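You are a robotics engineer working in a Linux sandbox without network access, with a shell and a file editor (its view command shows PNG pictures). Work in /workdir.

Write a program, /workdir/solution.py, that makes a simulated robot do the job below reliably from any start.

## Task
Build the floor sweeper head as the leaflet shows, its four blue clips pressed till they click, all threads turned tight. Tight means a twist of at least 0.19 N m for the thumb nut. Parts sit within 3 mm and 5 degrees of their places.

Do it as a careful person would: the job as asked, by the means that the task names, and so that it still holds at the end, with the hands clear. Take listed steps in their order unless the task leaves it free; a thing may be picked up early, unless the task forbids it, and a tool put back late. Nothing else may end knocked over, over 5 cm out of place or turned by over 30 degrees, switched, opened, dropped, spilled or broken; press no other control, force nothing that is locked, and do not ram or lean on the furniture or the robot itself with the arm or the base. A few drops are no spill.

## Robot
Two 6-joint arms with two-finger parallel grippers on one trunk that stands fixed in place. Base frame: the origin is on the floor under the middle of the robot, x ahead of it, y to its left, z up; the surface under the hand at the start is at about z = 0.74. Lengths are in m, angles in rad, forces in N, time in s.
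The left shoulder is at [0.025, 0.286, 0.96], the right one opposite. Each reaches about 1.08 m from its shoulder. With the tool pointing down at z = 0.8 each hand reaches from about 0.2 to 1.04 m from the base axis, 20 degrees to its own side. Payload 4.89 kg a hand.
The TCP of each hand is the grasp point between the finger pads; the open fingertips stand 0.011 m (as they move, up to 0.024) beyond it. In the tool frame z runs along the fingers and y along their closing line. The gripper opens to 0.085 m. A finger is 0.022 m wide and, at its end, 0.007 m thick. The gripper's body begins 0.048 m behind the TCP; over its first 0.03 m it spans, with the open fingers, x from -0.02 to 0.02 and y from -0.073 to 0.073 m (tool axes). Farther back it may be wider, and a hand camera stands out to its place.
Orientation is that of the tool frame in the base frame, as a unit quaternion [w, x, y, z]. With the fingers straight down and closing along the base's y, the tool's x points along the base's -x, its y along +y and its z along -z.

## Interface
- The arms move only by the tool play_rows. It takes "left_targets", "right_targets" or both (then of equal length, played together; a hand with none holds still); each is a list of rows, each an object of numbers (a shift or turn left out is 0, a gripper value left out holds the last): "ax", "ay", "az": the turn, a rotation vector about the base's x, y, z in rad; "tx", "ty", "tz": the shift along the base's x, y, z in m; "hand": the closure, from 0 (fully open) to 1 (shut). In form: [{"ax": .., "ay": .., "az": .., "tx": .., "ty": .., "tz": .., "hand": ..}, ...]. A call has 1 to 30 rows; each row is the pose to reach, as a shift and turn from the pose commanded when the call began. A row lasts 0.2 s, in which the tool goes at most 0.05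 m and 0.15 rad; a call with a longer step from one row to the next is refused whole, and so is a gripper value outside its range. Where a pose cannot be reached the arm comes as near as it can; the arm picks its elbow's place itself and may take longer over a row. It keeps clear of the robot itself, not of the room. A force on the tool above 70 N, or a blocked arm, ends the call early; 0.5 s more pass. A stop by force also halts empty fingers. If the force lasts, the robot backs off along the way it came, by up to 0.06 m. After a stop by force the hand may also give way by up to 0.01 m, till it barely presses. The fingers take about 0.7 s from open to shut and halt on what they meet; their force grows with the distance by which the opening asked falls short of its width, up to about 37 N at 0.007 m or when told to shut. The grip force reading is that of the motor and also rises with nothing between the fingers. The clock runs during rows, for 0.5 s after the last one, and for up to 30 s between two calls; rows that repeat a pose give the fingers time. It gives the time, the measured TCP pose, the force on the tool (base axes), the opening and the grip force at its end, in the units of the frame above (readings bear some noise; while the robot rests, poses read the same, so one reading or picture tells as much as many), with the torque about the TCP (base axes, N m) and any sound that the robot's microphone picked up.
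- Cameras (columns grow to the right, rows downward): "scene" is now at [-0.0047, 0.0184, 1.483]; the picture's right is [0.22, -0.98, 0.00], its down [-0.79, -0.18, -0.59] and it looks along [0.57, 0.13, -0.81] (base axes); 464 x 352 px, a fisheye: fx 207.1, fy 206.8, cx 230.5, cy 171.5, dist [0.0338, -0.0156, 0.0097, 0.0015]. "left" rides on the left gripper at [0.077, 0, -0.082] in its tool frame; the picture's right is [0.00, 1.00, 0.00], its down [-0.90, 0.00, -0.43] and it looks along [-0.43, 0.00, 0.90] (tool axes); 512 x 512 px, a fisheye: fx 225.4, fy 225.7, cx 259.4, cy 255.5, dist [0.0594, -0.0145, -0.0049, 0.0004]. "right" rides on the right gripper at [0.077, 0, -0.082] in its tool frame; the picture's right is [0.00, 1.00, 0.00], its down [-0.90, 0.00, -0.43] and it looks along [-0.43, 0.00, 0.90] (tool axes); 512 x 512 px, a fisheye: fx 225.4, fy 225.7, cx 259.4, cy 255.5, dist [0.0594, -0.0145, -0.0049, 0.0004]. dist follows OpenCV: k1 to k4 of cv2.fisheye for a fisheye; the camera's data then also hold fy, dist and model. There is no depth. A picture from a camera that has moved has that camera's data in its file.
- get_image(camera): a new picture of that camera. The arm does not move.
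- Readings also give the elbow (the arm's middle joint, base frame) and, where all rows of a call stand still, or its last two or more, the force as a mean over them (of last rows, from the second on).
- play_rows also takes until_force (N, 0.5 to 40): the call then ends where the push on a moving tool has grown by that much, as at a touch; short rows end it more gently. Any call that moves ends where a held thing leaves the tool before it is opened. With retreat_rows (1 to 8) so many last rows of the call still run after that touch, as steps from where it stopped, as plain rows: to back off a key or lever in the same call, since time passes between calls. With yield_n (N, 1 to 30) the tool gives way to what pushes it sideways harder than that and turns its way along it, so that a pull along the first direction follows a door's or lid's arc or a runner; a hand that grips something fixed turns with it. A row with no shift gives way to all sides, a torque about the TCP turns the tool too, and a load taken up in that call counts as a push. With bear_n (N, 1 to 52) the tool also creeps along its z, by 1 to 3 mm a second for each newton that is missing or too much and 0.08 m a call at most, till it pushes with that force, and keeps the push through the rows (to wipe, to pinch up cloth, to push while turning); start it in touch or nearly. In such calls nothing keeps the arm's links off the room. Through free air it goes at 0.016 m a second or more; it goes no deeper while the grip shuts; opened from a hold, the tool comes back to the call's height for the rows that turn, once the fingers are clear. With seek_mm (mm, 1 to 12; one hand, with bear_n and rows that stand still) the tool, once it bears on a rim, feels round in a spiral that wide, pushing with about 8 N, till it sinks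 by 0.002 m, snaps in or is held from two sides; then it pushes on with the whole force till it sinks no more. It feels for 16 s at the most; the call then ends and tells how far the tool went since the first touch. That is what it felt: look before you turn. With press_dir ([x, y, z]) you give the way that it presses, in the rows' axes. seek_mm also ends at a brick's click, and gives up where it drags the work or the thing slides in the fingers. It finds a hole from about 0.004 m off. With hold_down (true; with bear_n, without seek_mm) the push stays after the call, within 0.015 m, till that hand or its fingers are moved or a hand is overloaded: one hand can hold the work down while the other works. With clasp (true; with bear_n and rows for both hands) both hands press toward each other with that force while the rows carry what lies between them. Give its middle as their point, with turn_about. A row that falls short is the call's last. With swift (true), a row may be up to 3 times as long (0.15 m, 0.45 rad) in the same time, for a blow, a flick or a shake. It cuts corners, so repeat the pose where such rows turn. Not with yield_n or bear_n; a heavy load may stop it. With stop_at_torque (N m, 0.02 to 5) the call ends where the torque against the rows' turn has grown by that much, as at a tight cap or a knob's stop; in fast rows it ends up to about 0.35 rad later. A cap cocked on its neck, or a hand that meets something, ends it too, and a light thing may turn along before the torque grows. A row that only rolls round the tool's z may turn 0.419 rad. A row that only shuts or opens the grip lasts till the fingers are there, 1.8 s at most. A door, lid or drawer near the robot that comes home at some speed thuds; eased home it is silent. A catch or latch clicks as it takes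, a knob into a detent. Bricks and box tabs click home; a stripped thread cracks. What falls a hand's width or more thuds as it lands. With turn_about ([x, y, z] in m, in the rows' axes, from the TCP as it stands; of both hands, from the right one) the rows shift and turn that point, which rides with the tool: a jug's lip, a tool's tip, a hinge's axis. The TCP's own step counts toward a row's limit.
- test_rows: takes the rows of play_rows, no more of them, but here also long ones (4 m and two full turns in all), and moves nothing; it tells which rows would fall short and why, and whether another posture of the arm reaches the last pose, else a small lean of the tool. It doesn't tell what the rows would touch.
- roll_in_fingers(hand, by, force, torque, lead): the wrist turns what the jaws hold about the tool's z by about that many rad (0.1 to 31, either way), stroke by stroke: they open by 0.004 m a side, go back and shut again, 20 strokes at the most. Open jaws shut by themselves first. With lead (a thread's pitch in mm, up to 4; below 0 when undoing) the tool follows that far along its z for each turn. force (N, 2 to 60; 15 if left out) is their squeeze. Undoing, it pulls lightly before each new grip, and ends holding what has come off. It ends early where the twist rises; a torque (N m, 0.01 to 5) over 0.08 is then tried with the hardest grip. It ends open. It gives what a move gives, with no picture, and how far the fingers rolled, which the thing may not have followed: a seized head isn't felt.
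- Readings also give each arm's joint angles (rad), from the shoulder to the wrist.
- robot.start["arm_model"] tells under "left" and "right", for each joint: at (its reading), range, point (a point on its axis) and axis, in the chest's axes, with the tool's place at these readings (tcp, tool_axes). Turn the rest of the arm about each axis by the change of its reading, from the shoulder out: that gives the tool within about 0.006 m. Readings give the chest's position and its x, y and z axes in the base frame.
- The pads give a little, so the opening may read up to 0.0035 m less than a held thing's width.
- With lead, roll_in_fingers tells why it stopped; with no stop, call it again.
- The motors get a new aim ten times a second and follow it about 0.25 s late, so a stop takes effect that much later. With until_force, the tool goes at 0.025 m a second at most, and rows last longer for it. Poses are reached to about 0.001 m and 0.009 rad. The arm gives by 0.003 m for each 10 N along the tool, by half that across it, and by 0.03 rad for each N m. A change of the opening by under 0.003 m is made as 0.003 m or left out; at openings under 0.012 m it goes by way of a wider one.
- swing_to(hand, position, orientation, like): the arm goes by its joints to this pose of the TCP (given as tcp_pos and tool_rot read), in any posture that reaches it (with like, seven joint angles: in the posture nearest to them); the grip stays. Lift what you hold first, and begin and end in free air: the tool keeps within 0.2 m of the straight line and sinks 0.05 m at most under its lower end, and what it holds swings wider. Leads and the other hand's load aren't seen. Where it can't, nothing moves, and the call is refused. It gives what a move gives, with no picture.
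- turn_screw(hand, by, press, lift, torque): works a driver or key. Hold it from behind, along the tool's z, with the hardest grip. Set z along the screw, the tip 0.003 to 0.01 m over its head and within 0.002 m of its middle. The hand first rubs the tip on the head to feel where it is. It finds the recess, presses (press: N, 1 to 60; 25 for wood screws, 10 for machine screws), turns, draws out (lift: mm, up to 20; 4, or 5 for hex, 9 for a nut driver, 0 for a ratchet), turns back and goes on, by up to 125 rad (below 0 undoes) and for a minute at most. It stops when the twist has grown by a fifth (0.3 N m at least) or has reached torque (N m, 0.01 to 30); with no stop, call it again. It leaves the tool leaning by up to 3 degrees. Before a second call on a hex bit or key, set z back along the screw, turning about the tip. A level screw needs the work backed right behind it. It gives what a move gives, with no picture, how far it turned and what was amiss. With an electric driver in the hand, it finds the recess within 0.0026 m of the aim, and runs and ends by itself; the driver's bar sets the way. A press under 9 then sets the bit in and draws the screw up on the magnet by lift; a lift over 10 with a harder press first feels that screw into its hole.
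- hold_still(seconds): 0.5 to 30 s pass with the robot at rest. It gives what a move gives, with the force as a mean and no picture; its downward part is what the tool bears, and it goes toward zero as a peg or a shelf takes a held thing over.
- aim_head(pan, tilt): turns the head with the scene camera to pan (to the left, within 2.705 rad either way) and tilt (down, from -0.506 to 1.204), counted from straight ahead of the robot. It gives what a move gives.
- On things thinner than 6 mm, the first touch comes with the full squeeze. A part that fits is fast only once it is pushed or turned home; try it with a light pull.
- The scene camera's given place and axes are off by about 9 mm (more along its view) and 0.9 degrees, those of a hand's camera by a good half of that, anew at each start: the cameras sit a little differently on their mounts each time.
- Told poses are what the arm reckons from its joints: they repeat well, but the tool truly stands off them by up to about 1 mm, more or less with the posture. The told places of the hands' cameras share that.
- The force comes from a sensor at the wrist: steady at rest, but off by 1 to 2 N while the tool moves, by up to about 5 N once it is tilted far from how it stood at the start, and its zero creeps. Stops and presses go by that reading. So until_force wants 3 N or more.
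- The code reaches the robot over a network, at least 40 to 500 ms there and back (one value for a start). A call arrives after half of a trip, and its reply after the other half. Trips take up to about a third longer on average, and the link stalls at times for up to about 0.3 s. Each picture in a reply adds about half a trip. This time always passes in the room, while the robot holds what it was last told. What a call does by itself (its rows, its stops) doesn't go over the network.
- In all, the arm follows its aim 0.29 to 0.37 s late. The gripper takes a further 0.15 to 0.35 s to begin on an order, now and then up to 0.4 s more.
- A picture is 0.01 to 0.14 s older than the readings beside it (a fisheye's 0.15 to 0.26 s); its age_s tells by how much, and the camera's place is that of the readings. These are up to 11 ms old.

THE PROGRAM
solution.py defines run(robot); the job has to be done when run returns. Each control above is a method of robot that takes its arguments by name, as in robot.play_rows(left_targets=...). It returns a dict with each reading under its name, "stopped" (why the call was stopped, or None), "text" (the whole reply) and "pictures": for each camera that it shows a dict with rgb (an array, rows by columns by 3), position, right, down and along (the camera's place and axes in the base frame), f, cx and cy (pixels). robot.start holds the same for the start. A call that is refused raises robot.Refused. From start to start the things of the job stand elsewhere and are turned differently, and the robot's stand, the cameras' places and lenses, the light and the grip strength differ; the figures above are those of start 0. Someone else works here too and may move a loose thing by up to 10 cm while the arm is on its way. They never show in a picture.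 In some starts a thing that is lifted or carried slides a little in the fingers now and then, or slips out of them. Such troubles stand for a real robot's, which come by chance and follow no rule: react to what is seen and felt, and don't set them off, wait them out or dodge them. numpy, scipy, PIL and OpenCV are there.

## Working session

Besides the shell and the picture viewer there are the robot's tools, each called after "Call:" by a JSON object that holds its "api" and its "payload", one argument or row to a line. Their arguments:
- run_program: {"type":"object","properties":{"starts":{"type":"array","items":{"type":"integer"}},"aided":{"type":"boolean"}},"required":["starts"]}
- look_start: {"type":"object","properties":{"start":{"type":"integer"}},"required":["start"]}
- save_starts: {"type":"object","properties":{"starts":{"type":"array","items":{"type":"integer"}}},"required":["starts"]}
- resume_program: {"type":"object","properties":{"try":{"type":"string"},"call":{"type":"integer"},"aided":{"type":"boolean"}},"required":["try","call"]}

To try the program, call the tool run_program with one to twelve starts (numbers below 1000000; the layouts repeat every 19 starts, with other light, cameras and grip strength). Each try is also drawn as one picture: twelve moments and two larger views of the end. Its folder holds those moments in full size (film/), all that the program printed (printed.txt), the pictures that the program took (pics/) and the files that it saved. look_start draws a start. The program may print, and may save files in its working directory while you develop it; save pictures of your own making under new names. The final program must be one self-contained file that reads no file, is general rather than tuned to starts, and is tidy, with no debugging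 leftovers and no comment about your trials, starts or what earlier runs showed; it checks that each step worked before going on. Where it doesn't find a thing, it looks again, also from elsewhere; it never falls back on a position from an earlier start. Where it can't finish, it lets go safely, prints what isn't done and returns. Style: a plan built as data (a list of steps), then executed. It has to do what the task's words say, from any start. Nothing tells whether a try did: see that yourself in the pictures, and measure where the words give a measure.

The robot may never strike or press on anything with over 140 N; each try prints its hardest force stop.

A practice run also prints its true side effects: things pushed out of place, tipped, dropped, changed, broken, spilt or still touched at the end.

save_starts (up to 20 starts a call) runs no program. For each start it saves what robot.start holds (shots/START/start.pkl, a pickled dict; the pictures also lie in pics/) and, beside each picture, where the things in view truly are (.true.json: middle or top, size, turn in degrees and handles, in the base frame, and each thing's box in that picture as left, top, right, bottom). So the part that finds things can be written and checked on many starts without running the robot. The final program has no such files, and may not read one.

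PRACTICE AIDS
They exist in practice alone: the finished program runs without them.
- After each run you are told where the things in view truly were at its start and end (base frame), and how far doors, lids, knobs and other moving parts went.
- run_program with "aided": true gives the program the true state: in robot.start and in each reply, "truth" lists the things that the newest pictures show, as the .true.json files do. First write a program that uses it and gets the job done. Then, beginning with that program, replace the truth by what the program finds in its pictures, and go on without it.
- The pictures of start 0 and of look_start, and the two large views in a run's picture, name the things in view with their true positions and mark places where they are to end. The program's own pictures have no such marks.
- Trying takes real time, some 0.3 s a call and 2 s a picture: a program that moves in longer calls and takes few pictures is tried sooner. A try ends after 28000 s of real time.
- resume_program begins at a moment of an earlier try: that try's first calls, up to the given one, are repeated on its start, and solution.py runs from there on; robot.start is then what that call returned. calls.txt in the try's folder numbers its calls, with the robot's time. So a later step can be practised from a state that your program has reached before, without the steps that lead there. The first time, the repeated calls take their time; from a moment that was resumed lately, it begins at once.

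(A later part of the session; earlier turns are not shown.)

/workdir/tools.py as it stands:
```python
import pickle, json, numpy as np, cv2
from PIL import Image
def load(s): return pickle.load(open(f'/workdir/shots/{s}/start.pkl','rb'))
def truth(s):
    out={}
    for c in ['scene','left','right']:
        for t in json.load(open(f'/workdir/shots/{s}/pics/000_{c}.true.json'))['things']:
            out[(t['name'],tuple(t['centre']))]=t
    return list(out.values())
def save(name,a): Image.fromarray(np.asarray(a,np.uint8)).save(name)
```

View /workdir/tmp/a.png

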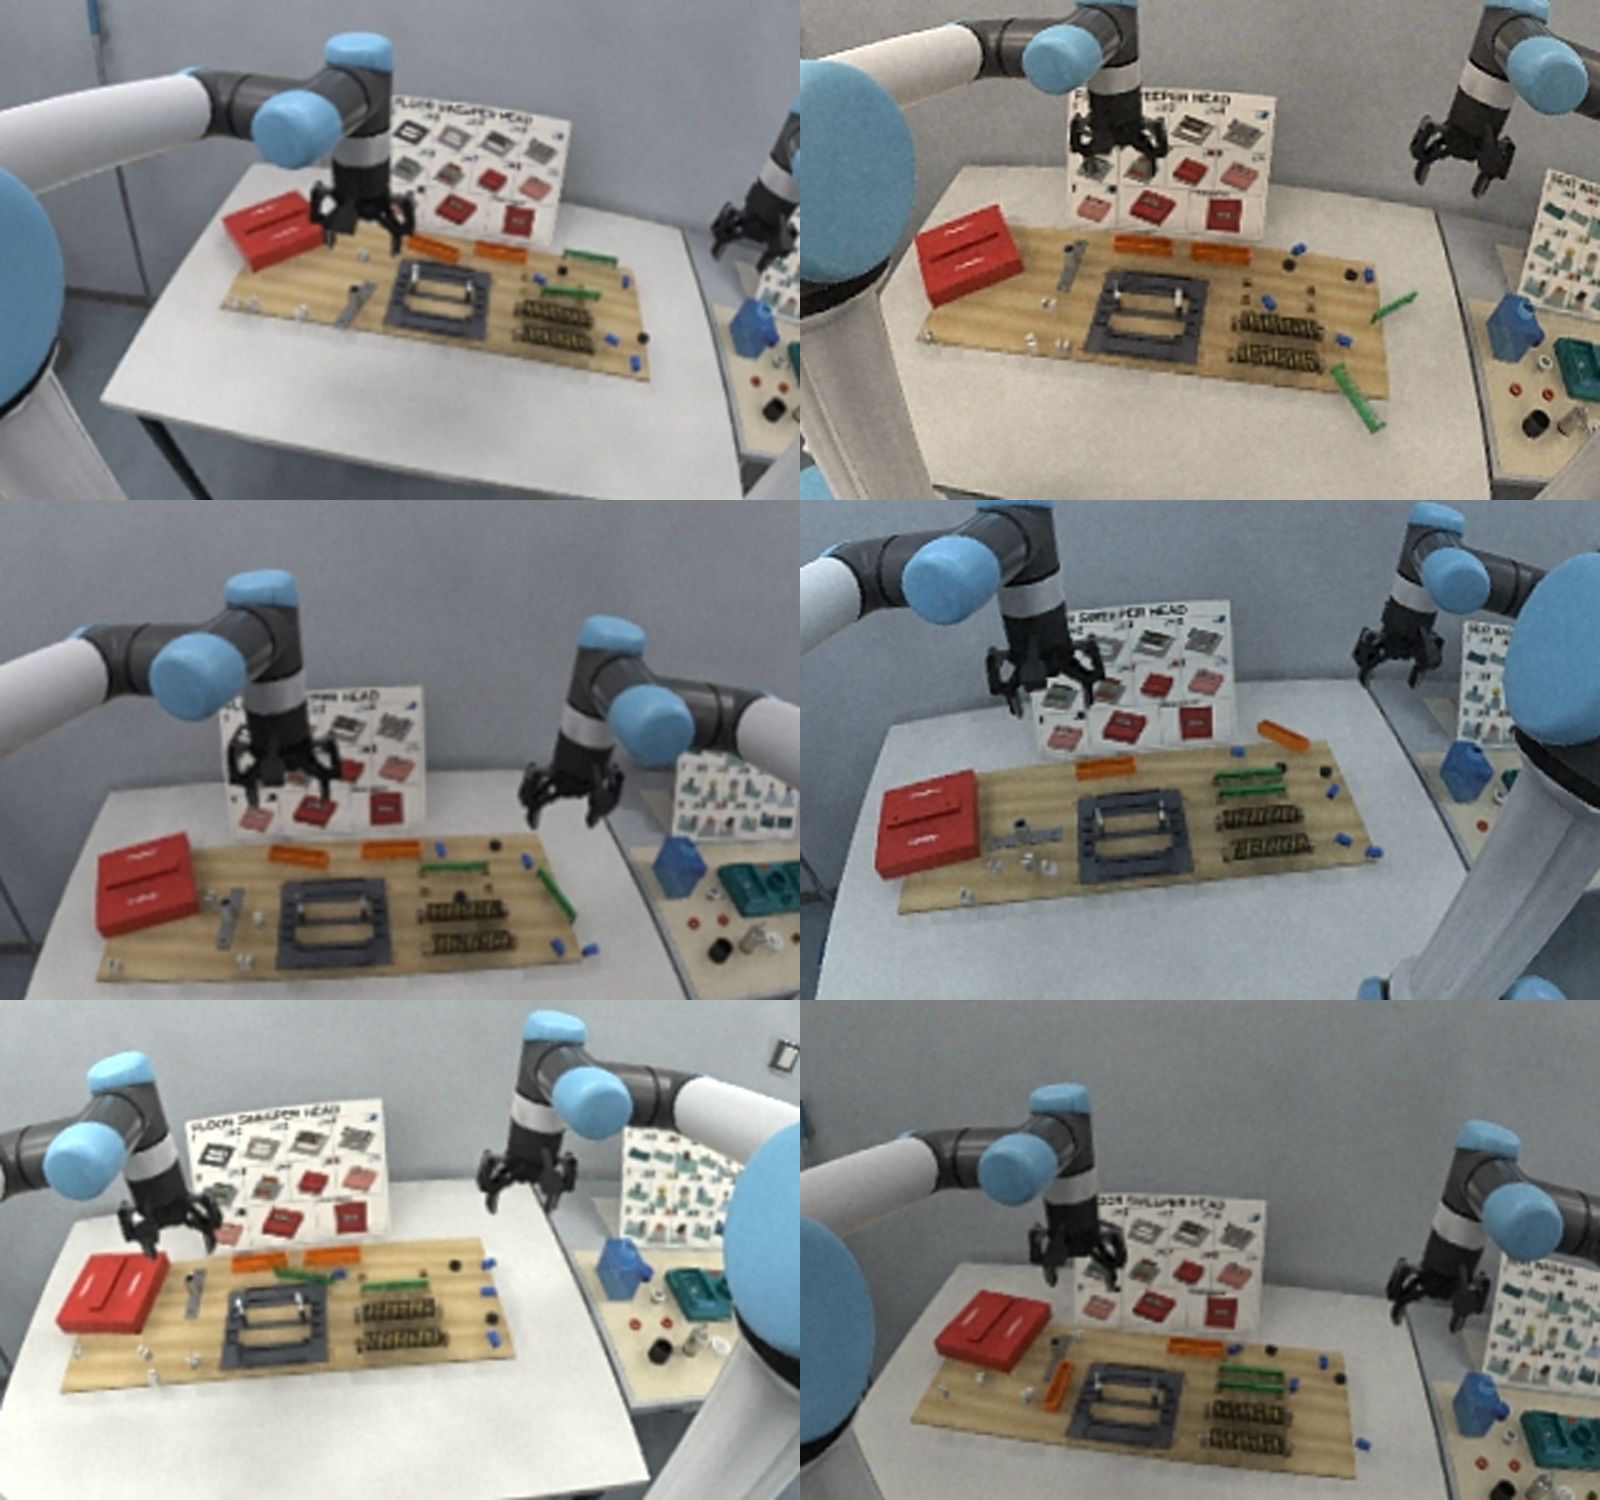

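```bash
cd /workdir; python3 -c "
from tools import *
for s in range(19):
    T=truth(s)
    r=[t for t in T if t['name']=='brush roller']
    r=sorted(r,key=lambda t:t['centre'][0])
    print(s,len(T),'rollers',[(t['centre'][:2],t['yaw'],t['tilt']) for t in r])
    for n in sorted(set(t['name'] for t in T)):
        if n=='brush roller': continue
        print('    ',n[-7:],' '.join('(%.2f,%.2f y%d%s)'%(t['centre'][0],t['centre'][1],t['yaw'],(' T%d z%.3f'%(t['tilt'],t['foot_top_z'][0]) if t['tilt']!=0 or t['foot_top_z'][0]!=0.75 else '')) for t in T if t['name']==n))
"
```

```text
0 16 rollers [([0.656, -0.191], -90.0, 11), ([0.726, -0.191], -90.0, 11)]
     g block (0.62,0.41 y70) (0.62,0.30 y47) (0.81,0.22 y-25) (0.62,0.45 y-168)
     ng clip (0.64,-0.36 y-91) (0.83,-0.16 y156) (0.88,-0.37 y-99) (0.69,-0.31 y-25)
     ust box (0.87,0.08 y-104) (0.90,-0.07 y-90)
     bracket (0.67,0.21 y-15)
     er comb (0.80,-0.23 y-81) (0.93,-0.28 y93)
     er hood (0.86,0.44 y133 T4 z0.740)
1 16 rollers [([0.506, -0.091], -90.0, 11), ([0.576, -0.091], -90.0, 11)]
     g block (0.48,0.28 y-177) (0.47,0.55 y-111) (0.57,0.33 y-13) (0.48,0.33 y123)
     ng clip (0.64,-0.07 y124) (0.79,-0.13 y-137) (0.75,-0.27 y94) (0.57,-0.21 y160)
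     ust box (0.75,0.18 y-90) (0.75,0.03 y-90)
     bracket (0.69,0.32 y0)
     er comb (0.67,-0.32 y131 T5 z0.740) (0.46,-0.24 y36 T95 z0.740)
     er hood (0.68,0.55 y126)
2 16 rollers [([0.506, -0.191], -90.0, 11), ([0.576, -0.191], -90.0, 11)]
     g block (0.58,0.18 y91) (0.64,0.28 y79) (0.49,0.44 y170) (0.49,0.20 y-10)
     ng clip (0.49,-0.35 y-73) (0.48,-0.41 y-167 T0 z0.740) (0.75,-0.17 y96) (0.70,-0.34 y96)
     ust box (0.74,0.11 y-104) (0.75,-0.07 y-90)
     bracket (0.60,0.24 y-5)
     er comb (0.61,-0.38 y-164) (0.69,-0.19 y-90)
     er hood (0.68,0.42 y-73)
3 16 rollers [([0.506, -0.241], -90.0, 11), ([0.576, -0.241], -90.0, 11)]
     g block (0.47,0.29 y-25) (0.52,0.14 y161) (0.53,0.18 y-113) (0.53,0.24 y170)
     ng clip (0.48,-0.44 y168) (0.63,-0.41 y-135) (0.51,-0.39 y139) (0.76,-0.24 y163)
     ust box (0.75,0.03 y-90) (0.80,-0.34 y37 T11 z0.740)
     bracket (0.59,0.19 y92)
     er comb (0.64,-0.24 y-90) (0.69,-0.24 y-90)
     er hood (0.65,0.39 y98)
4 16 rollers [([0.556, -0.091], -90.0, 11), ([0.626, -0.091], -90.0, 11)]
     g block (0.55,0.29 y39) (0.58,0.40 y150) (0.60,0.56 y43) (0.52,0.37 y-85)
     ng clip (0.55,-0.26 y101) (0.67,-0.28 y179) (0.75,0.02 y-176 T180 z0.750) (0.75,-0.29 y21)
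     ust box (0.80,0.18 y-90) (0.80,0.03 y-90)
     bracket (0.74,0.32 y0)
     er comb (0.69,-0.09 y-90) (0.74,0.09 y70 T177 z0.750)
     er hood (0.75,0.51 y171)
5 16 rollers [([0.556, -0.041], -90.0, 11), ([0.626, -0.041], -90.0, 11)]
     g block (0.64,0.51 y103) (0.80,0.34 y33) (0.59,0.58 y-42) (0.61,0.39 y54)
     ng clip (0.59,-0.27 y154 T0 z0.740) (0.81,-0.01 y-140) (0.80,-0.20 y-91) (0.72,-0.13 y83)
     ust box (0.64,0.34 y0) (0.80,0.08 y-90)
     bracket (0.74,0.37 y0)
     er comb (0.69,-0.04 y-90) (0.74,-0.04 y-90)
     er hood (0.79,0.54 y-10)
6 16 rollers [([0.556, -0.241], -90.0, 11), ([0.626, -0.241], -90.0, 11)]
     g block (0.61,0.15 y139) (0.55,0.16 y-2) (0.56,0.43 y3) (0.60,0.36 y109)
     ng clip (0.64,-0.39 y-141) (0.86,-0.28 y-149 T0 z0.740) (0.58,-0.42 y102) (0.59,-0.36 y-158)
     ust box (0.77,0.06 y77) (0.80,-0.12 y-90)
     bracket (0.74,0.17 y0)
     er comb (0.82,-0.37 y-137 T2 z0.745) (0.74,-0.24 y-90)
     er hood (0.77,0.38 y140 T5 z0.740)
7 16 rollers [([0.506, -0.091], -90.0, 11), ([0.576, -0.091], -90.0, 11)]
     g block (0.54,0.46 y93) (0.57,0.29 y18) (0.50,0.52 y11) (0.51,0.40 y-170)
     ng clip (0.53,-0.27 y178) (0.64,-0.17 y-121) (0.47,-0.24 y150) (0.79,-0.20 y-80)
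     ust box (0.75,0.18 y-90) (0.75,0.03 y-90)
     bracket (0.69,0.32 y0)
     er comb (0.64,-0.09 y-90 T1 z0.750) (0.71,-0.04 y-177)
     er hood (0.70,0.54 y-19)
8 16 rollers [([0.506, -0.141], -90.0, 11), ([0.576, -0.141], -90.0, 11)]
     g block (0.78,0.35 y74) (0.63,0.30 y4) (0.57,0.33 y-176) (0.51,0.25 y-101)
     ng clip (0.59,-0.32 y67) (0.73,-0.25 y117) (0.71,-0.15 y-98) (0.65,-0.24 y-172)
     ust box (0.75,0.13 y-90) (0.75,-0.02 y-90)
     bracket (0.50,0.45 y-35)
     er comb (0.61,-0.15 y87) (0.56,-0.24 y179)
     er hood (0.70,0.51 y-83)
9 16 rollers [([0.506, -0.141], -90.0, 11), ([0.576, -0.141], -90.0, 11)]
     g block (0.72,0.18 y155) (0.53,0.34 y-117) (0.47,0.52 y137) (0.56,0.30 y59)
     ng clip (0.68,-0.23 y159) (0.62,-0.36 y-150 T0 z0.740) (0.46,-0.35 y-133 T90 z0.740) (0.52,-0.34 y9)
     ust box (0.52,0.24 y178) (0.72,0.08 y99)
     bracket (0.69,0.27 y0)
     er comb (0.64,-0.14 y-90) (0.66,-0.09 y83)
     er hood (0.66,0.50 y-108)
10 16 rollers [([0.606, -0.141], -90.0, 11), ([0.676, -0.141], -90.0, 11)]
     g block (0.57,0.28 y27) (0.61,0.32 y51) (0.62,0.26 y167) (0.83,0.36 y-124)
     ng clip (0.80,-0.34 y125) (0.80,-0.30 y31) (0.91,-0.28 y-43 T0 z0.740) (0.58,-0.33 y-72)
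     ust box (0.85,0.13 y-90) (0.81,-0.12 y90)
     bracket (0.79,0.27 y0)
     er comb (0.72,-0.10 y94) (0.79,-0.14 y-90)
     er hood (0.78,0.53 y-47 T4 z0.740)
11 16 rollers [([0.506, -0.191], -90.0, 11), ([0.576, -0.191], -90.0, 11)]
     g block (0.49,0.47 y71) (0.54,0.44 y80) (0.49,0.40 y-93) (0.66,0.19 y152)
     ng clip (0.48,-0.30 y78) (0.62,-0.31 y-98) (0.49,-0.36 y-27) (0.78,-0.20 y71)
     ust box (0.48,0.23 y168) (0.75,-0.07 y-90)
     bracket (0.48,0.28 y173)
     er comb (0.57,-0.40 y-43 T97 z0.740) (0.62,-0.20 y82)
     er hood (0.72,0.45 y89 T3 z0.740)
12 16 rollers [([0.556, -0.091], -90.0, 11), ([0.626, -0.091], -90.0, 11)]
     g block (0.57,0.29 y-25) (0.59,0.34 y-167) (0.53,0.31 y170) (0.55,0.55 y138)
     ng clip (0.53,-0.29 y46) (0.78,-0.25 y55) (0.71,-0.07 y113) (0.73,-0.18 y105)
     ust box (0.80,0.18 y-90) (0.80,0.03 y-90)
     bracket (0.69,0.33 y162)
     er comb (0.86,-0.23 y112 T5 z0.740) (0.68,-0.27 y176)
     er hood (0.72,0.51 y71)
13 16 rollers [([0.506, -0.141], -90.0, 11), ([0.576, -0.141], -90.0, 11)]
     g block (0.77,0.28 y11) (0.54,0.40 y85) (0.57,0.25 y12) (0.48,0.23 y-160)
     ng clip (0.73,-0.23 y-35) (0.49,-0.37 y-90 T0 z0.740) (0.61,-0.37 y14 T0 z0.740) (0.80,-0.15 y-94)
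     ust box (0.75,0.13 y-90) (0.73,0.01 y121)
     bracket (0.69,0.27 y0)
     er comb (0.65,-0.10 y100 T5 z0.750) (0.73,-0.30 y-59 T90 z0.750)
     er hood (0.71,0.47 y-162)
14 16 rollers [([0.606, -0.141], -90.0, 11), ([0.676, -0.141], -90.0, 11)]
     g block (0.63,0.39 y45) (0.64,0.46 y170) (0.64,0.51 y110) (0.65,0.35 y23)
     ng clip (0.59,-0.32 y22) (0.72,-0.32 y18) (0.68,-0.30 y57) (0.88,-0.16 y-24)
     ust box (0.84,0.19 y-75) (0.85,-0.02 y-90)
     bracket (0.79,0.27 y0)
     er comb (0.85,-0.34 y60 T90 z0.750) (0.79,-0.14 y-90)
     er hood (0.81,0.46 y22)
15 16 rollers [([0.556, -0.091], -90.0, 11), ([0.626, -0.091], -90.0, 11)]
     g block (0.78,0.31 y116) (0.55,0.34 y133) (0.65,0.28 y58) (0.75,0.25 y-115)
     ng clip (0.69,-0.27 y-106) (0.53,-0.25 y-149) (0.70,-0.21 y28) (0.60,-0.23 y-22)
     ust box (0.62,0.40 y-2) (0.80,0.03 y-90)
     bracket (0.65,0.35 y3)
     er comb (0.69,-0.09 y-90) (0.85,-0.17 y-103 T98 z0.740)
     er hood (0.69,0.53 y-2)
16 16 rollers [([0.556, -0.191], -90.0, 11), ([0.626, -0.191], -90.0, 11)]
     g block (0.63,0.32 y-155) (0.59,0.26 y10) (0.58,0.48 y67) (0.59,0.44 y-22)
     ng clip (0.53,-0.33 y-120) (0.72,-0.32 y-93) (0.78,-0.23 y166) (0.87,-0.24 y167 T0 z0.740)
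     ust box (0.77,0.12 y-78) (0.79,-0.02 y77)
     bracket (0.74,0.22 y0)
     er comb (0.81,-0.28 y-11 T2 z0.745) (0.70,-0.16 y63)
     er hood (0.77,0.38 y-91)
17 16 rollers [([0.506, -0.141], -90.0, 11), ([0.576, -0.141], -90.0, 11)]
     g block (0.57,0.27 y-89) (0.47,0.27 y-104) (0.51,0.35 y-80) (0.47,0.40 y-19)
     ng clip (0.47,-0.30 y52) (0.67,-0.33 y132) (0.63,-0.24 y46) (0.77,-0.26 y139)
     ust box (0.75,0.13 y-90) (0.73,0.01 y109)
     bracket (0.69,0.27 y0)
     er comb (0.64,-0.14 y-90) (0.69,-0.14 y-90)
     er hood (0.73,0.48 y103 T3 z0.740)
18 16 rollers [([0.506, -0.141], -90.0, 11), ([0.576, -0.141], -90.0, 11)]
     g block (0.48,0.23 y-85) (0.53,0.38 y-157) (0.57,0.37 y-38) (0.53,0.33 y-59)
     ng clip (0.48,-0.34 y153) (0.65,-0.37 y-25 T0 z0.740) (0.64,-0.16 y-41) (0.63,-0.31 y-91)
     ust box (0.75,0.13 y-90) (0.75,-0.02 y-90)
     bracket (0.69,0.27 y0)
     er comb (0.76,-0.32 y-64 T3 z0.745) (0.69,-0.06 y-102 T5 z0.750)
     er hood (0.74,0.47 y149 T4 z0.740)
```

```bash
cd /workdir; cat >> tools.py <<'EOF'
def project(cam,P):
    P=np.asarray(P,float)-cam['position']
    x=P@cam['right'];y=P@cam['down'];z=P@cam['along']
    r=np.hypot(x,y);th=np.arctan2(r,z);k=cam['dist'];t2=th*th
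    d=th*(1+t2*(k[0]+t2*(k[1]+t2*(k[2]+t2*k[3]))))/np.maximum(r,1e-12)
    return np.stack([cam['cx']+cam['f']*x*d,cam['cy']+cam['fy']*y*d],-1)
def rays(cam,uv):
    uv=np.asarray(uv,float)
    x=(uv[...,0]-cam['cx'])/cam['f'];y=(uv[...,1]-cam['cy'])/cam['fy']
    d=np.hypot(x,y);th=d.copy();k=cam['dist']
    for _ in range(8):
        t2=th*th
        f=th*(1+t2*(k[0]+t2*(k[1]+t2*(k[2]+t2*k[3]))))-d
        g=1+t2*(3*k[0]+t2*(5*k[1]+t2*(7*k[2]+t2*9*k[3])))
        th=th-f/g
    s=np.sin(th)/np.maximum(d,1e-12)
    return (x*s)[...,None]*cam['right']+(y*s)[...,None]*cam['down']+np.cos(th)[...,None]*cam['along']
def onplane(cam,uv,z):
    r=rays(cam,uv); t=(z-cam['position'][2])/r[...,2]
    return cam['position']+r*t[...,None]
def ortho(cam,x0,x1,y0,y1,z,res=0.001,interp=cv2.INTER_CUBIC):
    xs=np.arange(x1,x0,-res);ys=np.arange(y1,y0,-res)
    X,Y=np.meshgrid(xs,ys,indexing='ij')
    uv=project(cam,np.stack([X,Y,np.full_like(X,z)],-1)).astype(np.float32)
    return cv2.remap(cam['rgb'],uv[...,0],uv[...,1],interp)
def loadpic(path):
    c=json.load(open(path.replace('.png','.json')))
    c={k:(np.array(v) if isinstance(v,list) else v) for k,v in c.items()}
    c['rgb']=np.array(Image.open(path).convert('RGB'))
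    return c
EOF
python3 -c "
from tools import *
d=load(17)
c=d['pictures']['scene']
save('tmp/a.png',np.vstack([ortho(c,0.3,1.2,-0.6,0.8,0.75,0.0015),ortho(d['pictures']['left'],0.3,1.2,-0.6,0.8,0.75,0.0015)]))
"
```

```text
(no output)
```

View /workdir/tmp/a.png

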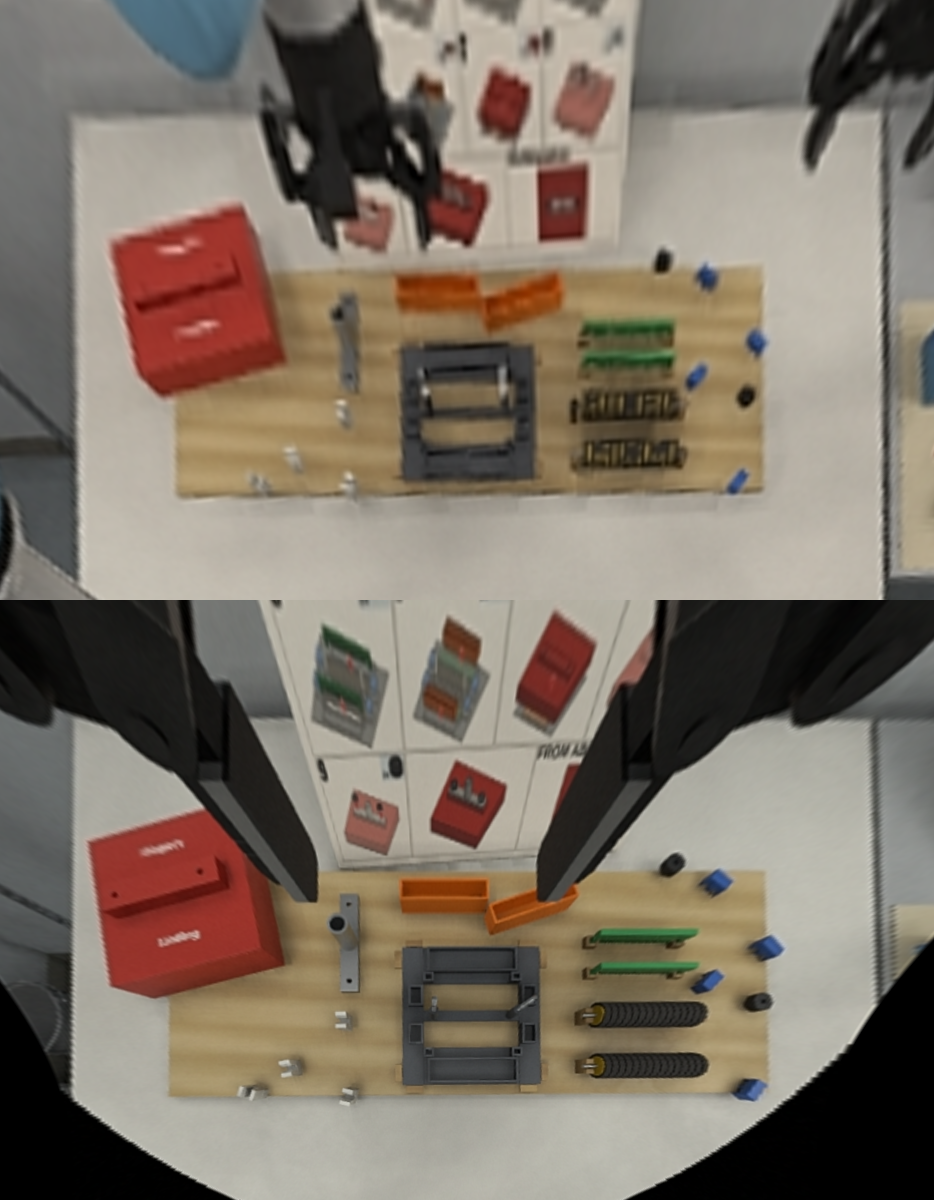

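```bash
cd /workdir; cat > explib.py <<'EOF'
import numpy as np, cv2, pickle, json
from scipy.spatial.transform import Rotation as Rot
from PIL import Image

def quat_mat(q): return Rot.from_quat([q[1],q[2],q[3],q[0]]).as_matrix()
def mat_quat(R):
    x,y,z,w=Rot.from_matrix(R).as_quat(); return [w,x,y,z]
def rz(a): return Rot.from_rotvec([0,0,a]).as_matrix()
def ry(a): return Rot.from_rotvec([0,a,0]).as_matrix()
def rx(a): return Rot.from_rotvec([a,0,0]).as_matrix()
DOWN=np.diag([-1.,1.,-1.])
CAM=np.array([0.077,0,-0.082])
class Bot:
    def __init__(s,robot):
        s.r=robot; s.last=robot.start; s.n=0
    def pose(s,h): return np.array(s.last[h+'_tcp_pos']),quat_mat(s.last[h+'_tool_rot'])
    def rows(s,h,p,R,hand=None,step=0.045,turn=0.14):
        p0,R0=s.pose(h); d=np.array(p)-p0; rv=Rot.from_matrix(R@R0.T).as_rotvec()
        n=max(1,int(np.ceil(max(np.linalg.norm(d)/step,np.linalg.norm(rv)/turn))))
        out=[]
        for i in range(1,n+1):
            f=i/n; row=dict(tx=d[0]*f,ty=d[1]*f,tz=d[2]*f,ax=rv[0]*f,ay=rv[1]*f,az=rv[2]*f)
            if hand is not None: row['hand']=hand
            out.append({k:float(v) for k,v in row.items()})
        return out
    def move(s,h,p,R,hand=None,step=0.045,**kw):
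        for _ in range(4):
            rows=s.rows(h,p,R,hand,step)
            s.last=s.r.play_rows(**{h+'_targets':rows[:30]},**kw)
            if len(rows)<=30 or s.last['stopped']: break
        q,Q=s.pose(h)
        print('move',h,np.round(p,4),'err',np.round((q-p)*1000,1),round(float(np.degrees(Rot.from_matrix(Q@R.T).magnitude())),2),'stop',s.last['stopped'],'F',s.last[h+'_force'],'t',s.last['t'],list(s.last.get('pictures',{})))
        return s.last
    def grip(s,h,c):
        s.last=s.r.play_rows(**{h+'_targets':[dict(hand=float(c))]})
        print('grip',h,c,s.last[h+'_finger_gap'],s.last[h+'_grip_force'],s.last['t'])
        return s.last
    def pic(s,h,name=None):
        r=s.r.get_image(camera=h); 
        c=r['pictures'][h]
        if name:
            d=dict(c); d['tcp']=s.last.get(h+'_tcp_pos'); d['rot']=s.last.get(h+'_tool_rot'); d['truth']=r.get('truth'); d['gap']=s.last.get(h+'_finger_gap')
            pickle.dump(d,open(name+'.pkl','wb'))
        return c
    def cam_to(s,h,c,R,**kw):
        return s.move(h,np.array(c)-R@CAM,R,**kw)
EOF
cat > exp1.py <<'EOF'
def run(robot):
    b=Bot(robot)
    print(robot.start.keys())
    b.grip('left',1.0)
    print(b.last['text'])
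    r=robot.get_image(camera='left'); print(r.keys()); print(r['text'])
    R=ry(-np.radians(41))@DOWN
    n=np.array([-0.92,0,0.39]); up=np.array([0.39,0,0.92])
    c0=np.array([0.87,0.08,0.88])
    b.cam_to('left',c0+n*0.27+up*0.03,R); b.pic('left','leaf_all')
    for j,v in enumerate([0.09,0.02,-0.04]):
        for i,y in enumerate([0.14,0.045,-0.045,-0.14][::(1 if j%2==0 else -1)]):
            b.cam_to('left',c0+n*0.16+up*v+np.array([0,y,0]),R); b.pic('left',f'leaf_{j}_{i}')
    b.move('left',[0.6,0.1,0.95],DOWN)
    b.grip('left',0.0)
    for i,(x,y) in enumerate([(0.58,0.10),(0.52,0.10),(0.64,0.10),(0.58,0.16),(0.58,0.04),(0.72,0.13),(0.69,0.27),(0.5,0.3),(0.72,0.48)]):
        b.cam_to('left',[x-0.03,y,0.94 if i<8 else 0.99],DOWN); b.pic('left',f'parts_L{i}')
    b.move('left',[0.55,0.4,1.0],DOWN)
    for i,(x,y) in enumerate([(0.53,-0.14),(0.53,-0.08),(0.53,-0.2),(0.66,-0.14),(0.62,-0.28),(0.76,-0.23),(0.47,-0.3)]):
        b.cam_to('right',[x-0.03,y,0.92],DOWN); b.pic('right',f'parts_R{i}')
EOF
cat explib.py exp1.py > solution.py
```

```text
(no output)
```

Call:
{"api": "run_program", "payload": {
  "starts": [17],
  "aided": true
}}

```text
start 17: the program ran to its end; ended at 63 s after 63 calls; force stops 0; side effects: none; picture: runs/002_start17/film.png
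truly, at the start (base frame, m): bearing block middle [0.571, 0.274, 0.763], turned -89.0 degrees; bearing block middle [0.467, 0.267, 0.763], turned -104.0 degrees; bearing block middle [0.506, 0.348, 0.763], turned -80.0 degrees; bearing block middle [0.473, 0.4, 0.763], turned -19.0 degrees; brush roller middle [0.506, -0.141, 0.77], turned -90.0 degrees; roller comb middle [0.641, -0.141, 0.765], turned -90.0 degrees; dust box middle [0.746, 0.134, 0.764], turned -90.0 degrees; brush roller middle [0.576, -0.141, 0.77], turned -90.0 degrees; roller comb middle [0.686, -0.141, 0.765], turned -90.0 degrees; dust box middle [0.731, 0.013, 0.764], turned 109.0 degrees; sweeper hood middle [0.729, 0.481, 0.777], turned 103.0 degrees; pole bracket middle [0.686, 0.269, 0.774], turned 0.0 degrees; bearing clip middle [0.471, -0.303, 0.758], turned 52.0 degrees; bearing clip middle [0.674, -0.331, 0.758], turned 132.0 degrees; bearing clip middle [0.626, -0.244, 0.758], turned 46.0 degrees; bearing clip middle [0.769, -0.259, 0.758], turned 139.0 degrees
truly, at the end (base frame, m): bearing block middle [0.571, 0.274, 0.763], turned -89.0 degrees; bearing block middle [0.506, 0.348, 0.763], turned -80.0 degrees; brush roller middle [0.506, -0.141, 0.77], turned -90.0 degrees; roller comb middle [0.641, -0.141, 0.765], turned -90.0 degrees; dust box middle [0.746, 0.134, 0.764], turned -90.0 degrees; brush roller middle [0.576, -0.141, 0.77], turned -90.0 degrees; roller comb middle [0.686, -0.141, 0.765], turned -90.0 degrees; dust box middle [0.731, 0.013, 0.764], turned 109.0 degrees; sweeper hood middle [0.729, 0.481, 0.777], turned 103.0 degrees; pole bracket middle [0.686, 0.269, 0.774], turned 0.0 degrees; bearing clip middle [0.471, -0.303, 0.758], turned 52.0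 degrees; bearing clip middle [0.674, -0.331, 0.758], turned 132.0 degrees; bearing clip middle [0.626, -0.244, 0.758], turned 46.0 degrees; bearing clip middle [0.769, -0.259, 0.758], turned 139.0 degrees; thumb nut middle [0.596, -0.316, 0.757], turned -53.0 degrees; thumb nut middle [0.794, -0.195, 0.757], turned -19.0 degrees
4] err [ 0.2 -0.8  0.1] 0.12 stop None F [0.3, 0.5, -0.1] t 12.4 []
move left [0.8425 0.035  0.9494] err [0.5 0.8 0.5] 0.18 stop None F [0.5, 0.8, -0.2] t 14.0 []
move left [0.8425 0.125  0.9494] err [ 0.3 -0.5  0.2] 0.18 stop None F [0.7, 0.4, -0.1] t 15.4 []
move left [0.8425 0.22   0.9494] err [-0.2  0.1 -0.3] 0.38 stop None F [0.5, 0.2, 0.0] t 17.0 []
move left [0.8191 0.22   0.8942] err [-0.2 -0.2 -0.2] 0.47 stop None F [1.0, 0.5, 1.1] t 18.6 []
move left [0.8191 0.125  0.8942] err [-0.1 -0.7  0.2] 0.29 stop None F [0.0, 1.3, 0.2] t 20.2 []
move left [0.8191 0.035  0.8942] err [0.4 1.9 0.2] 0.44 stop None F [1.1, 0.7, -0.5] t 22.5 []
move left [ 0.8191 -0.06    0.8942] err [-0.5 -0.1  0.2] 0.28 stop None F [0.1, 0.5, -1.0] t 24.1 []
move left [0.6  0.1  0.95] err [ 0.4 -0.3 -0.7] 0.47 stop None F [-0.3, -0.2, 0.2] t 26.5 []
grip left 0.0 0.0851 0.2 29.3
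move left [0.627 0.1   0.858] err [-0.6  0.6 -0.5] 0.32 stop None F [0.2, 0.0, 0.4] t 30.7 []
move left [0.567 0.1   0.858] err [ 0.3 -0.5  0.6] 0.2 stop None F [0.5, 0.1, 0.3] t 32.1 []
move left [0.687 0.1   0.858] err [0.7 0.7 0. ] 0.41 stop None F [-0.5, 0.4, -0.1] t 33.7 []
move left [0.627 0.16  0.858] err [-0.7 -0.5 -0.3] 0.41 stop None F [0.2, 0.7, 0.0] t 36.0 []
move left [0.627 0.04  0.858] err [0.3 0.3 0.2] 0.32 stop None F [0.6, 0.0, 0.6] t 38.5 []
move left [0.767 0.13  0.858] err [ 0.1 -0.8  0.2] 0.34 stop None F [0.4, 0.2, 0.6] t 41.2 []
move left [0.737 0.27  0.858] err [-0.5  0.7 -0.3] 0.28 stop None F [0.2, 0.2, 0.3] t 43.1 []
move left [0.547 0.3   0.858] err [-0.4 -0.3 -0.3] 0.28 stop None F [0.6, 0.4, 0.0] t 45.1 []
move left [0.767 0.48  0.908] err [ 0.  -0.5  0.4] 0.43 stop None F [0.4, -0.1, 0.1] t 47.5 []
move left [0.55 0.4  1.  ] err [ 0.1 -0.3 -0.1] 0.62 stop None F [0.5, -0.2, 0.3] t 50.0 []
move right [ 0.577 -0.14   0.838] err [0.2 0.  0.2] 0.26 stop None F [-0.7, 0.2, -0.1] t 51.9 []
move right [ 0.577 -0.08   0.838] err [ 0.3 -0.1 -0.4] 0.26 stop None F [-0.3, -0.4, -0.2] t 53.3 []
move right [ 0.577 -0.2    0.838] err [ 0.  -0.5  0.8] 0.69 stop None F [-1.0, 0.1, -0.2] t 55.0 []
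move right [ 0.707 -0.14   0.838] err [-0.5  0.4 -0.6] 0.26 stop None F [-0.6, 0.3, 0.2] t 56.8 []
move right [ 0.667 -0.28   0.838] err [ 0.4 -0.3 -0.3] 0.34 stop None F [-0.2, -0.1, 0.1] t 58.6 []
move right [ 0.807 -0.23   0.838] err [-0.1  0.9  0.7] 0.41 stop None F [-0.7, 0.2, 0.0] t 60.4 []
move right [ 0.517 -0.3    0.838] err [-0.6 -1.3 -0.1] 0.41 stop None F [-0.5, 0.3, 0.0] t 63.0 []
```

```bash
cd /workdir; ls runs/002_start17 runs/002_start17/*/ | head -100; head -60 runs/002_start17/printed.txt; head -20 runs/002_start17/calls.txt
```

```text
runs/002_start17:
calls.txt
film
film.png
leaf_0_0.pkl
leaf_0_1.pkl
leaf_0_2.pkl
leaf_0_3.pkl
leaf_1_0.pkl
leaf_1_1.pkl
leaf_1_2.pkl
leaf_1_3.pkl
leaf_2_0.pkl
leaf_2_1.pkl
leaf_2_2.pkl
leaf_2_3.pkl
leaf_all.pkl
parts_L0.pkl
parts_L1.pkl
parts_L2.pkl
parts_L3.pkl
parts_L4.pkl
parts_L5.pkl
parts_L6.pkl
parts_L7.pkl
parts_L8.pkl
parts_R0.pkl
parts_R1.pkl
parts_R2.pkl
parts_R3.pkl
parts_R4.pkl
parts_R5.pkl
parts_R6.pkl
pics
printed.txt
solution.py

runs/002_start17/film/:
00_0s.png
01_6s.png
02_11s.png
03_17s.png
04_22s.png
05_29s.png
06_36s.png
07_41s.png
08_48s.png
09_53s.png
10_59s.png
11_63s.png

runs/002_start17/pics/:
000_left.json
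000_left.png
000_right.json
000_right.png
000_scene.json
000_scene.png
002_left.json
002_left.png
004_left.json
004_left.png
007_left.json
007_left.png
009_left.json
009_left.png
011_left.json
011_left.png
013_left.json
013_left.png
016_left.json
016_left.png
018_left.json
018_left.png
020_left.json
020_left.png
023_left.json
023_left.png
025_left.json
025_left.png
027_left.json
027_left.png
030_left.json
030_left.png
032_left.json
032_left.png
037_left.json
037_left.png
039_left.json
039_left.png
041_left.json
041_left.png
044_left.json
044_left.png
046_left.json
046_left.png
049_left.json
049_left.png
051_left.json
051_left.png
dict_keys(['stopped', 'text', 't', 'left_tcp_pos', 'left_tool_rot', 'left_force', 'left_moment', 'left_finger_gap', 'left_grip_force', 'left_joint angles', 'left_elbow', 'right_tcp_pos', 'right_tool_rot', 'right_force', 'right_moment', 'right_finger_gap', 'right_grip_force', 'right_joint angles', 'right_elbow', 'chest position', 'chest axes', 'head pan, tilt', 'truth', 'pictures', 'arm_model'])
grip left 1.0 0.0 28.8 1.7
t: 1.7
left_tcp_pos: [0.5765, 0.1555, 0.9944]
left_tool_rot: [0.0, 0.0, 1.0, -0.001]
left_force: [0.0, 0.0, -0.1]
left_mean force: [0.0, 0.02, 0.0]
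left_moment: [0.0, 0.0, 0.0]
left_finger_gap: 0.0
left_grip_force: 28.8
left_joint angles: [0.239, 0.23, 0.0, 1.698, 1.929, 1.569, 0.239]
left_elbow: [0.153, 0.39, 1.3739]
right_tcp_pos: [0.5927, -0.3018, 1.0417]
right_tool_rot: [0.0, 0.0, 1.0, 0.0]
right_force: [-0.4, 0.0, 0.0]
right_mean force: [0.01, 0.03, -0.06]
right_moment: [-0.01, -0.06, 0.0]
right_finger_gap: 0.0851
right_grip_force: 0.1
right_joint angles: [-0.03, 0.117, 0.0, 1.707, 1.824, 1.571, -0.03]
right_elbow: [0.1099, -0.415, 1.3821]
left joints allow a turn about the tool's z of: [3.142, -2.793]
chest position: [0.0002, 0.0001, 0.96]
chest axes: [[1.0, 0.0, 0.0], [0.0, 1.0, 0.0], [0.0, 0.0, 1.0]]
head pan, tilt: [0.068, 0.862]
dict_keys(['stopped', 'text', 'taken', 'truth', 'pictures'])
taken
move left [0.7452 0.08   1.0015] err [-0.7 -0.1  0.3] 0.26 stop None F [-0.4, 0.0, -0.6] t 4.0 []
move left [0.8698 0.22   1.0138] err [0.2 0.1 0.4] 0.17 stop None F [1.1, 1.0, -0.2] t 6.0 []
move left [0.8698 0.125  1.0138] err [ 0.9  0.  -0.8] 0.36 stop None F [0.8, 0.7, -0.7] t 7.6 []
move left [0.8698 0.035  1.0138] err [-0.9 -0.2  0.6] 0.49 stop None F [0.8, 0.4, -0.1] t 9.2 []
move left [ 0.8698 -0.06    1.0138] err [-0.1  0.7 -0.7] 0.28 stop None F [0.5, 0.4, 0.7] t 10.8 []
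move left [ 0.8425 -0.06    0.9494] err [ 0.2 -0.8  0.1] 0.12 stop None F [0.3, 0.5, -0.1] t 12.4 []
move left [0.8425 0.035  0.9494] err [0.5 0.8 0.5] 0.18 stop None F [0.5, 0.8, -0.2] t 14.0 []
move left [0.8425 0.125  0.9494] err [ 0.3 -0.5  0.2] 0.18 stop None F [0.7, 0.4, -0.1] t 15.4 []
move left [0.8425 0.22   0.9494] err [-0.2  0.1 -0.3] 0.38 stop None F [0.5, 0.2, 0.0] t 17.0 []
move left [0.8191 0.22   0.8942] err [-0.2 -0.2 -0.2] 0.47 stop None F [1.0, 0.5, 1.1] t 18.6 []
move left [0.8191 0.125  0.8942] err [-0.1 -0.7  0.2] 0.29 stop None F [0.0, 1.3, 0.2] t 20.2 []
move left [0.8191 0.035  0.8942] err [0.4 1.9 0.2] 0.44 stop None F [1.1, 0.7, -0.5] t 22.5 []
move left [ 0.8191 -0.06    0.8942] err [-0.5 -0.1  0.2] 0.28 stop None F [0.1, 0.5, -1.0] t 24.1 []
move left [0.6  0.1  0.95] err [ 0.4 -0.3 -0.7] 0.47 stop None F [-0.3, -0.2, 0.2] t 26.5 []
grip left 0.0 0.0851 0.2 29.3
move left [0.627 0.1   0.858] err [-0.6  0.6 -0.5] 0.32 stop None F [0.2, 0.0, 0.4] t 30.7 []
move left [0.567 0.1   0.858] err [ 0.3 -0.5  0.6] 0.2 stop None F [0.5, 0.1, 0.3] t 32.1 []
move left [0.687 0.1   0.858] err [0.7 0.7 0. ] 0.41 stop None F [-0.5, 0.4, -0.1] t 33.7 []
move left [0.627 0.16  0.858] err [-0.7 -0.5 -0.3] 0.41 stop None F [0.2, 0.7, 0.0] t 36.0 []
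move left [0.627 0.04  0.858] err [0.3 0.3 0.2] 0.32 stop None F [0.6, 0.0, 0.6] t 38.5 []
move left [0.767 0.13  0.858] err [ 0.1 -0.8  0.2] 0.34 stop None F [0.4, 0.2, 0.6] t 41.2 []
move left [0.737 0.27  0.858] err [-0.5  0.7 -0.3] 0.28 stop None F [0.2, 0.2, 0.3] t 43.1 []
move left [0.547 0.3   0.858] err [-0.4 -0.3 -0.3] 0.28 stop None F [0.6, 0.4, 0.0] t 45.1 []
move left [0.767 0.48  0.908] err [ 0.  -0.5  0.4] 0.43 stop None F [0.4, -0.1, 0.1] t 47.5 []
move left [0.55 0.4  1.  ] err [ 0.1 -0.3 -0.1] 0.62 stop None F [0.5, -0.2, 0.3] t 50.0 []
move right [ 0.577 -0.14   0.838] err [0.2 0.  0.2] 0.26 stop None F [-0.7, 0.2, -0.1] t 51.9 []
move right [ 0.577 -0.08   0.838] err [ 0.3 -0.1 -0.4] 0.26 stop None F [-0.3, -0.4, -0.2] t 53.3 []
move right [ 0.577 -0.2    0.838] err [ 0.  -0.5  0.8] 0.69 stop None F [-1.0, 0.1, -0.2] t 55.0 []
move right [ 0.707 -0.14   0.838] err [-0.5  0.4 -0.6] 0.26 stop None F [-0.6, 0.3, 0.2] t 56.8 []
move right [ 0.667 -0.28   0.838] err [ 0.4 -0.3 -0.3] 0.34 stop None F [-0.2, -0.1, 0.1] t 58.6 []
move right [ 0.807 -0.23   0.838] err [-0.1  0.9  0.7] 0.41 stop None F [-0.7, 0.2, 0.0] t 60.4 []
move right [ 0.517 -0.3    0.838] err [-0.6 -1.3 -0.1] 0.41 stop None F [-0.5, 0.3, 0.0] t 63.0 []
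1 1.7 s play_rows
2 1.9 s get_image
3 4.0 s play_rows
4 4.1 s get_image
5 6.0 s play_rows
6 6.1 s get_image
7 7.6 s play_rows
8 7.8 s get_image
9 9.2 s play_rows
10 9.4 s get_image
11 10.8 s play_rows
12 11.0 s get_image
13 12.4 s play_rows
14 12.5 s get_image
15 14.0 s play_rows
16 14.1 s get_image
17 15.4 s play_rows
18 15.6 s get_image
19 17.0 s play_rows
20 17.2 s get_image
```

```bash
cd /workdir; cat >> tools.py <<'EOF'
def planeview(cam,o,u,v,w,h,res,interp=cv2.INTER_CUBIC):
    a=np.arange(-w/2,w/2,res);b=np.arange(-h/2,h/2,res)
    A,B=np.meshgrid(a,b)
    P=np.asarray(o)+A[...,None]*np.asarray(u)+B[...,None]*np.asarray(v)
    uv=project(cam,P).astype(np.float32)
    return cv2.remap(cam['rgb'],uv[...,0],uv[...,1],interp)
def pk(p): return pickle.load(open(p,'rb'))
EOF
python3 -c "
from tools import *
c=pk('runs/002_start17/leaf_all.pkl')
up=np.array([0.39,0,0.92])
save('tmp/a.png',planeview(c,np.array([0.87,0.08,0.88])+0.01*up,[0,-1,0],-up,0.5,0.38,0.0004))
"
```

```text
(no output)
```

View /workdir/tmp/a.png

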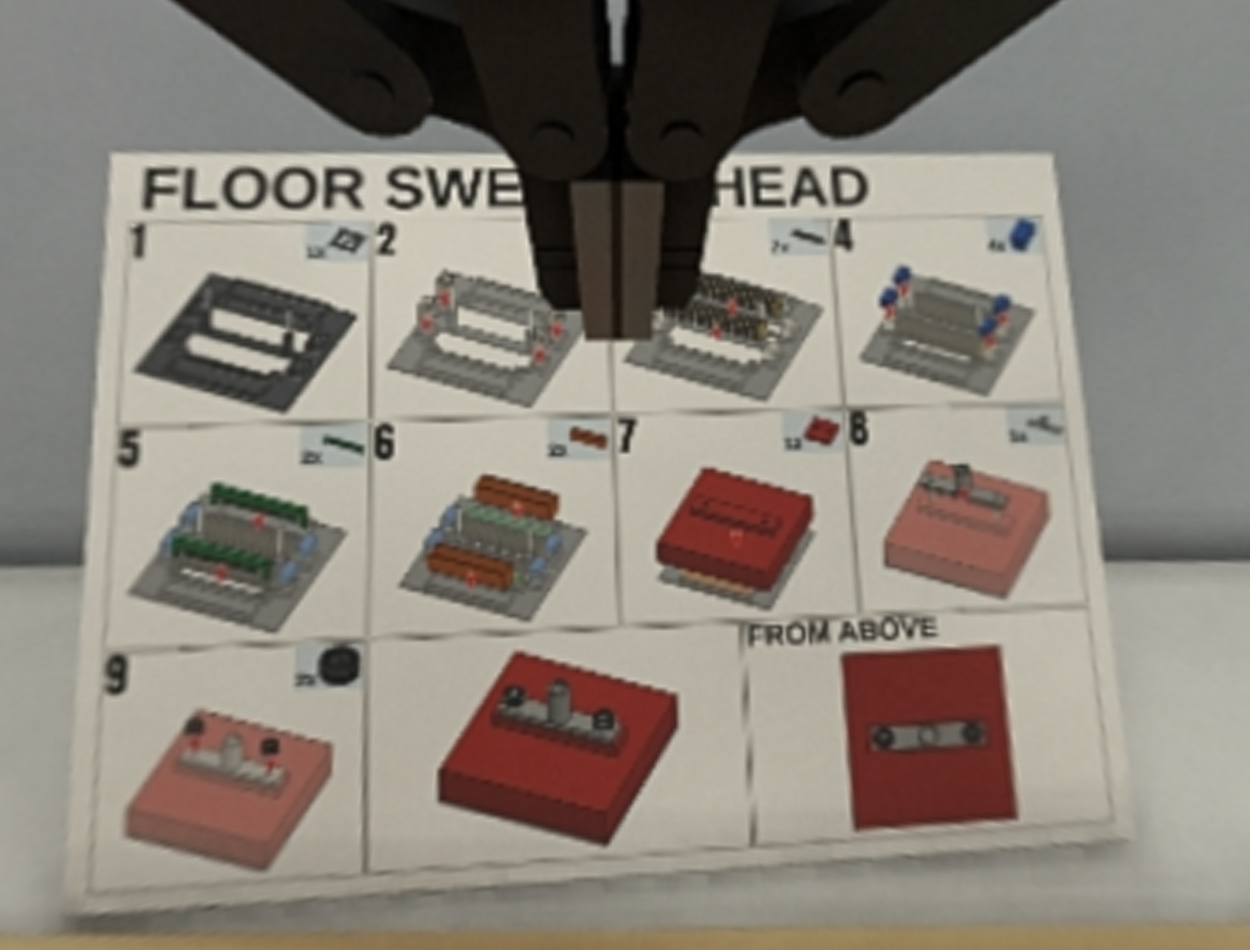

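```bash
cd /workdir; python3 -c "
from tools import *
up=np.array([0.39,0,0.92]);n=np.array([-0.92,0,0.39])
ims=[]
for j in range(2):
  row=[]
  for i in ([0,1,2,3] if j%2==0 else [3,2,1,0]):
    c=pk(f'runs/002_start17/leaf_{j}_{i}.pkl')
    o=c['position']-n*0.17-up*0.035
    row.append(planeview(c,o,[0,-1,0],-up,0.16,0.16,0.0004)[:400,:400])
  ims.append(np.hstack(row))
save('tmp/a.png',np.vstack(ims))
"
```

```text
(no output)
```

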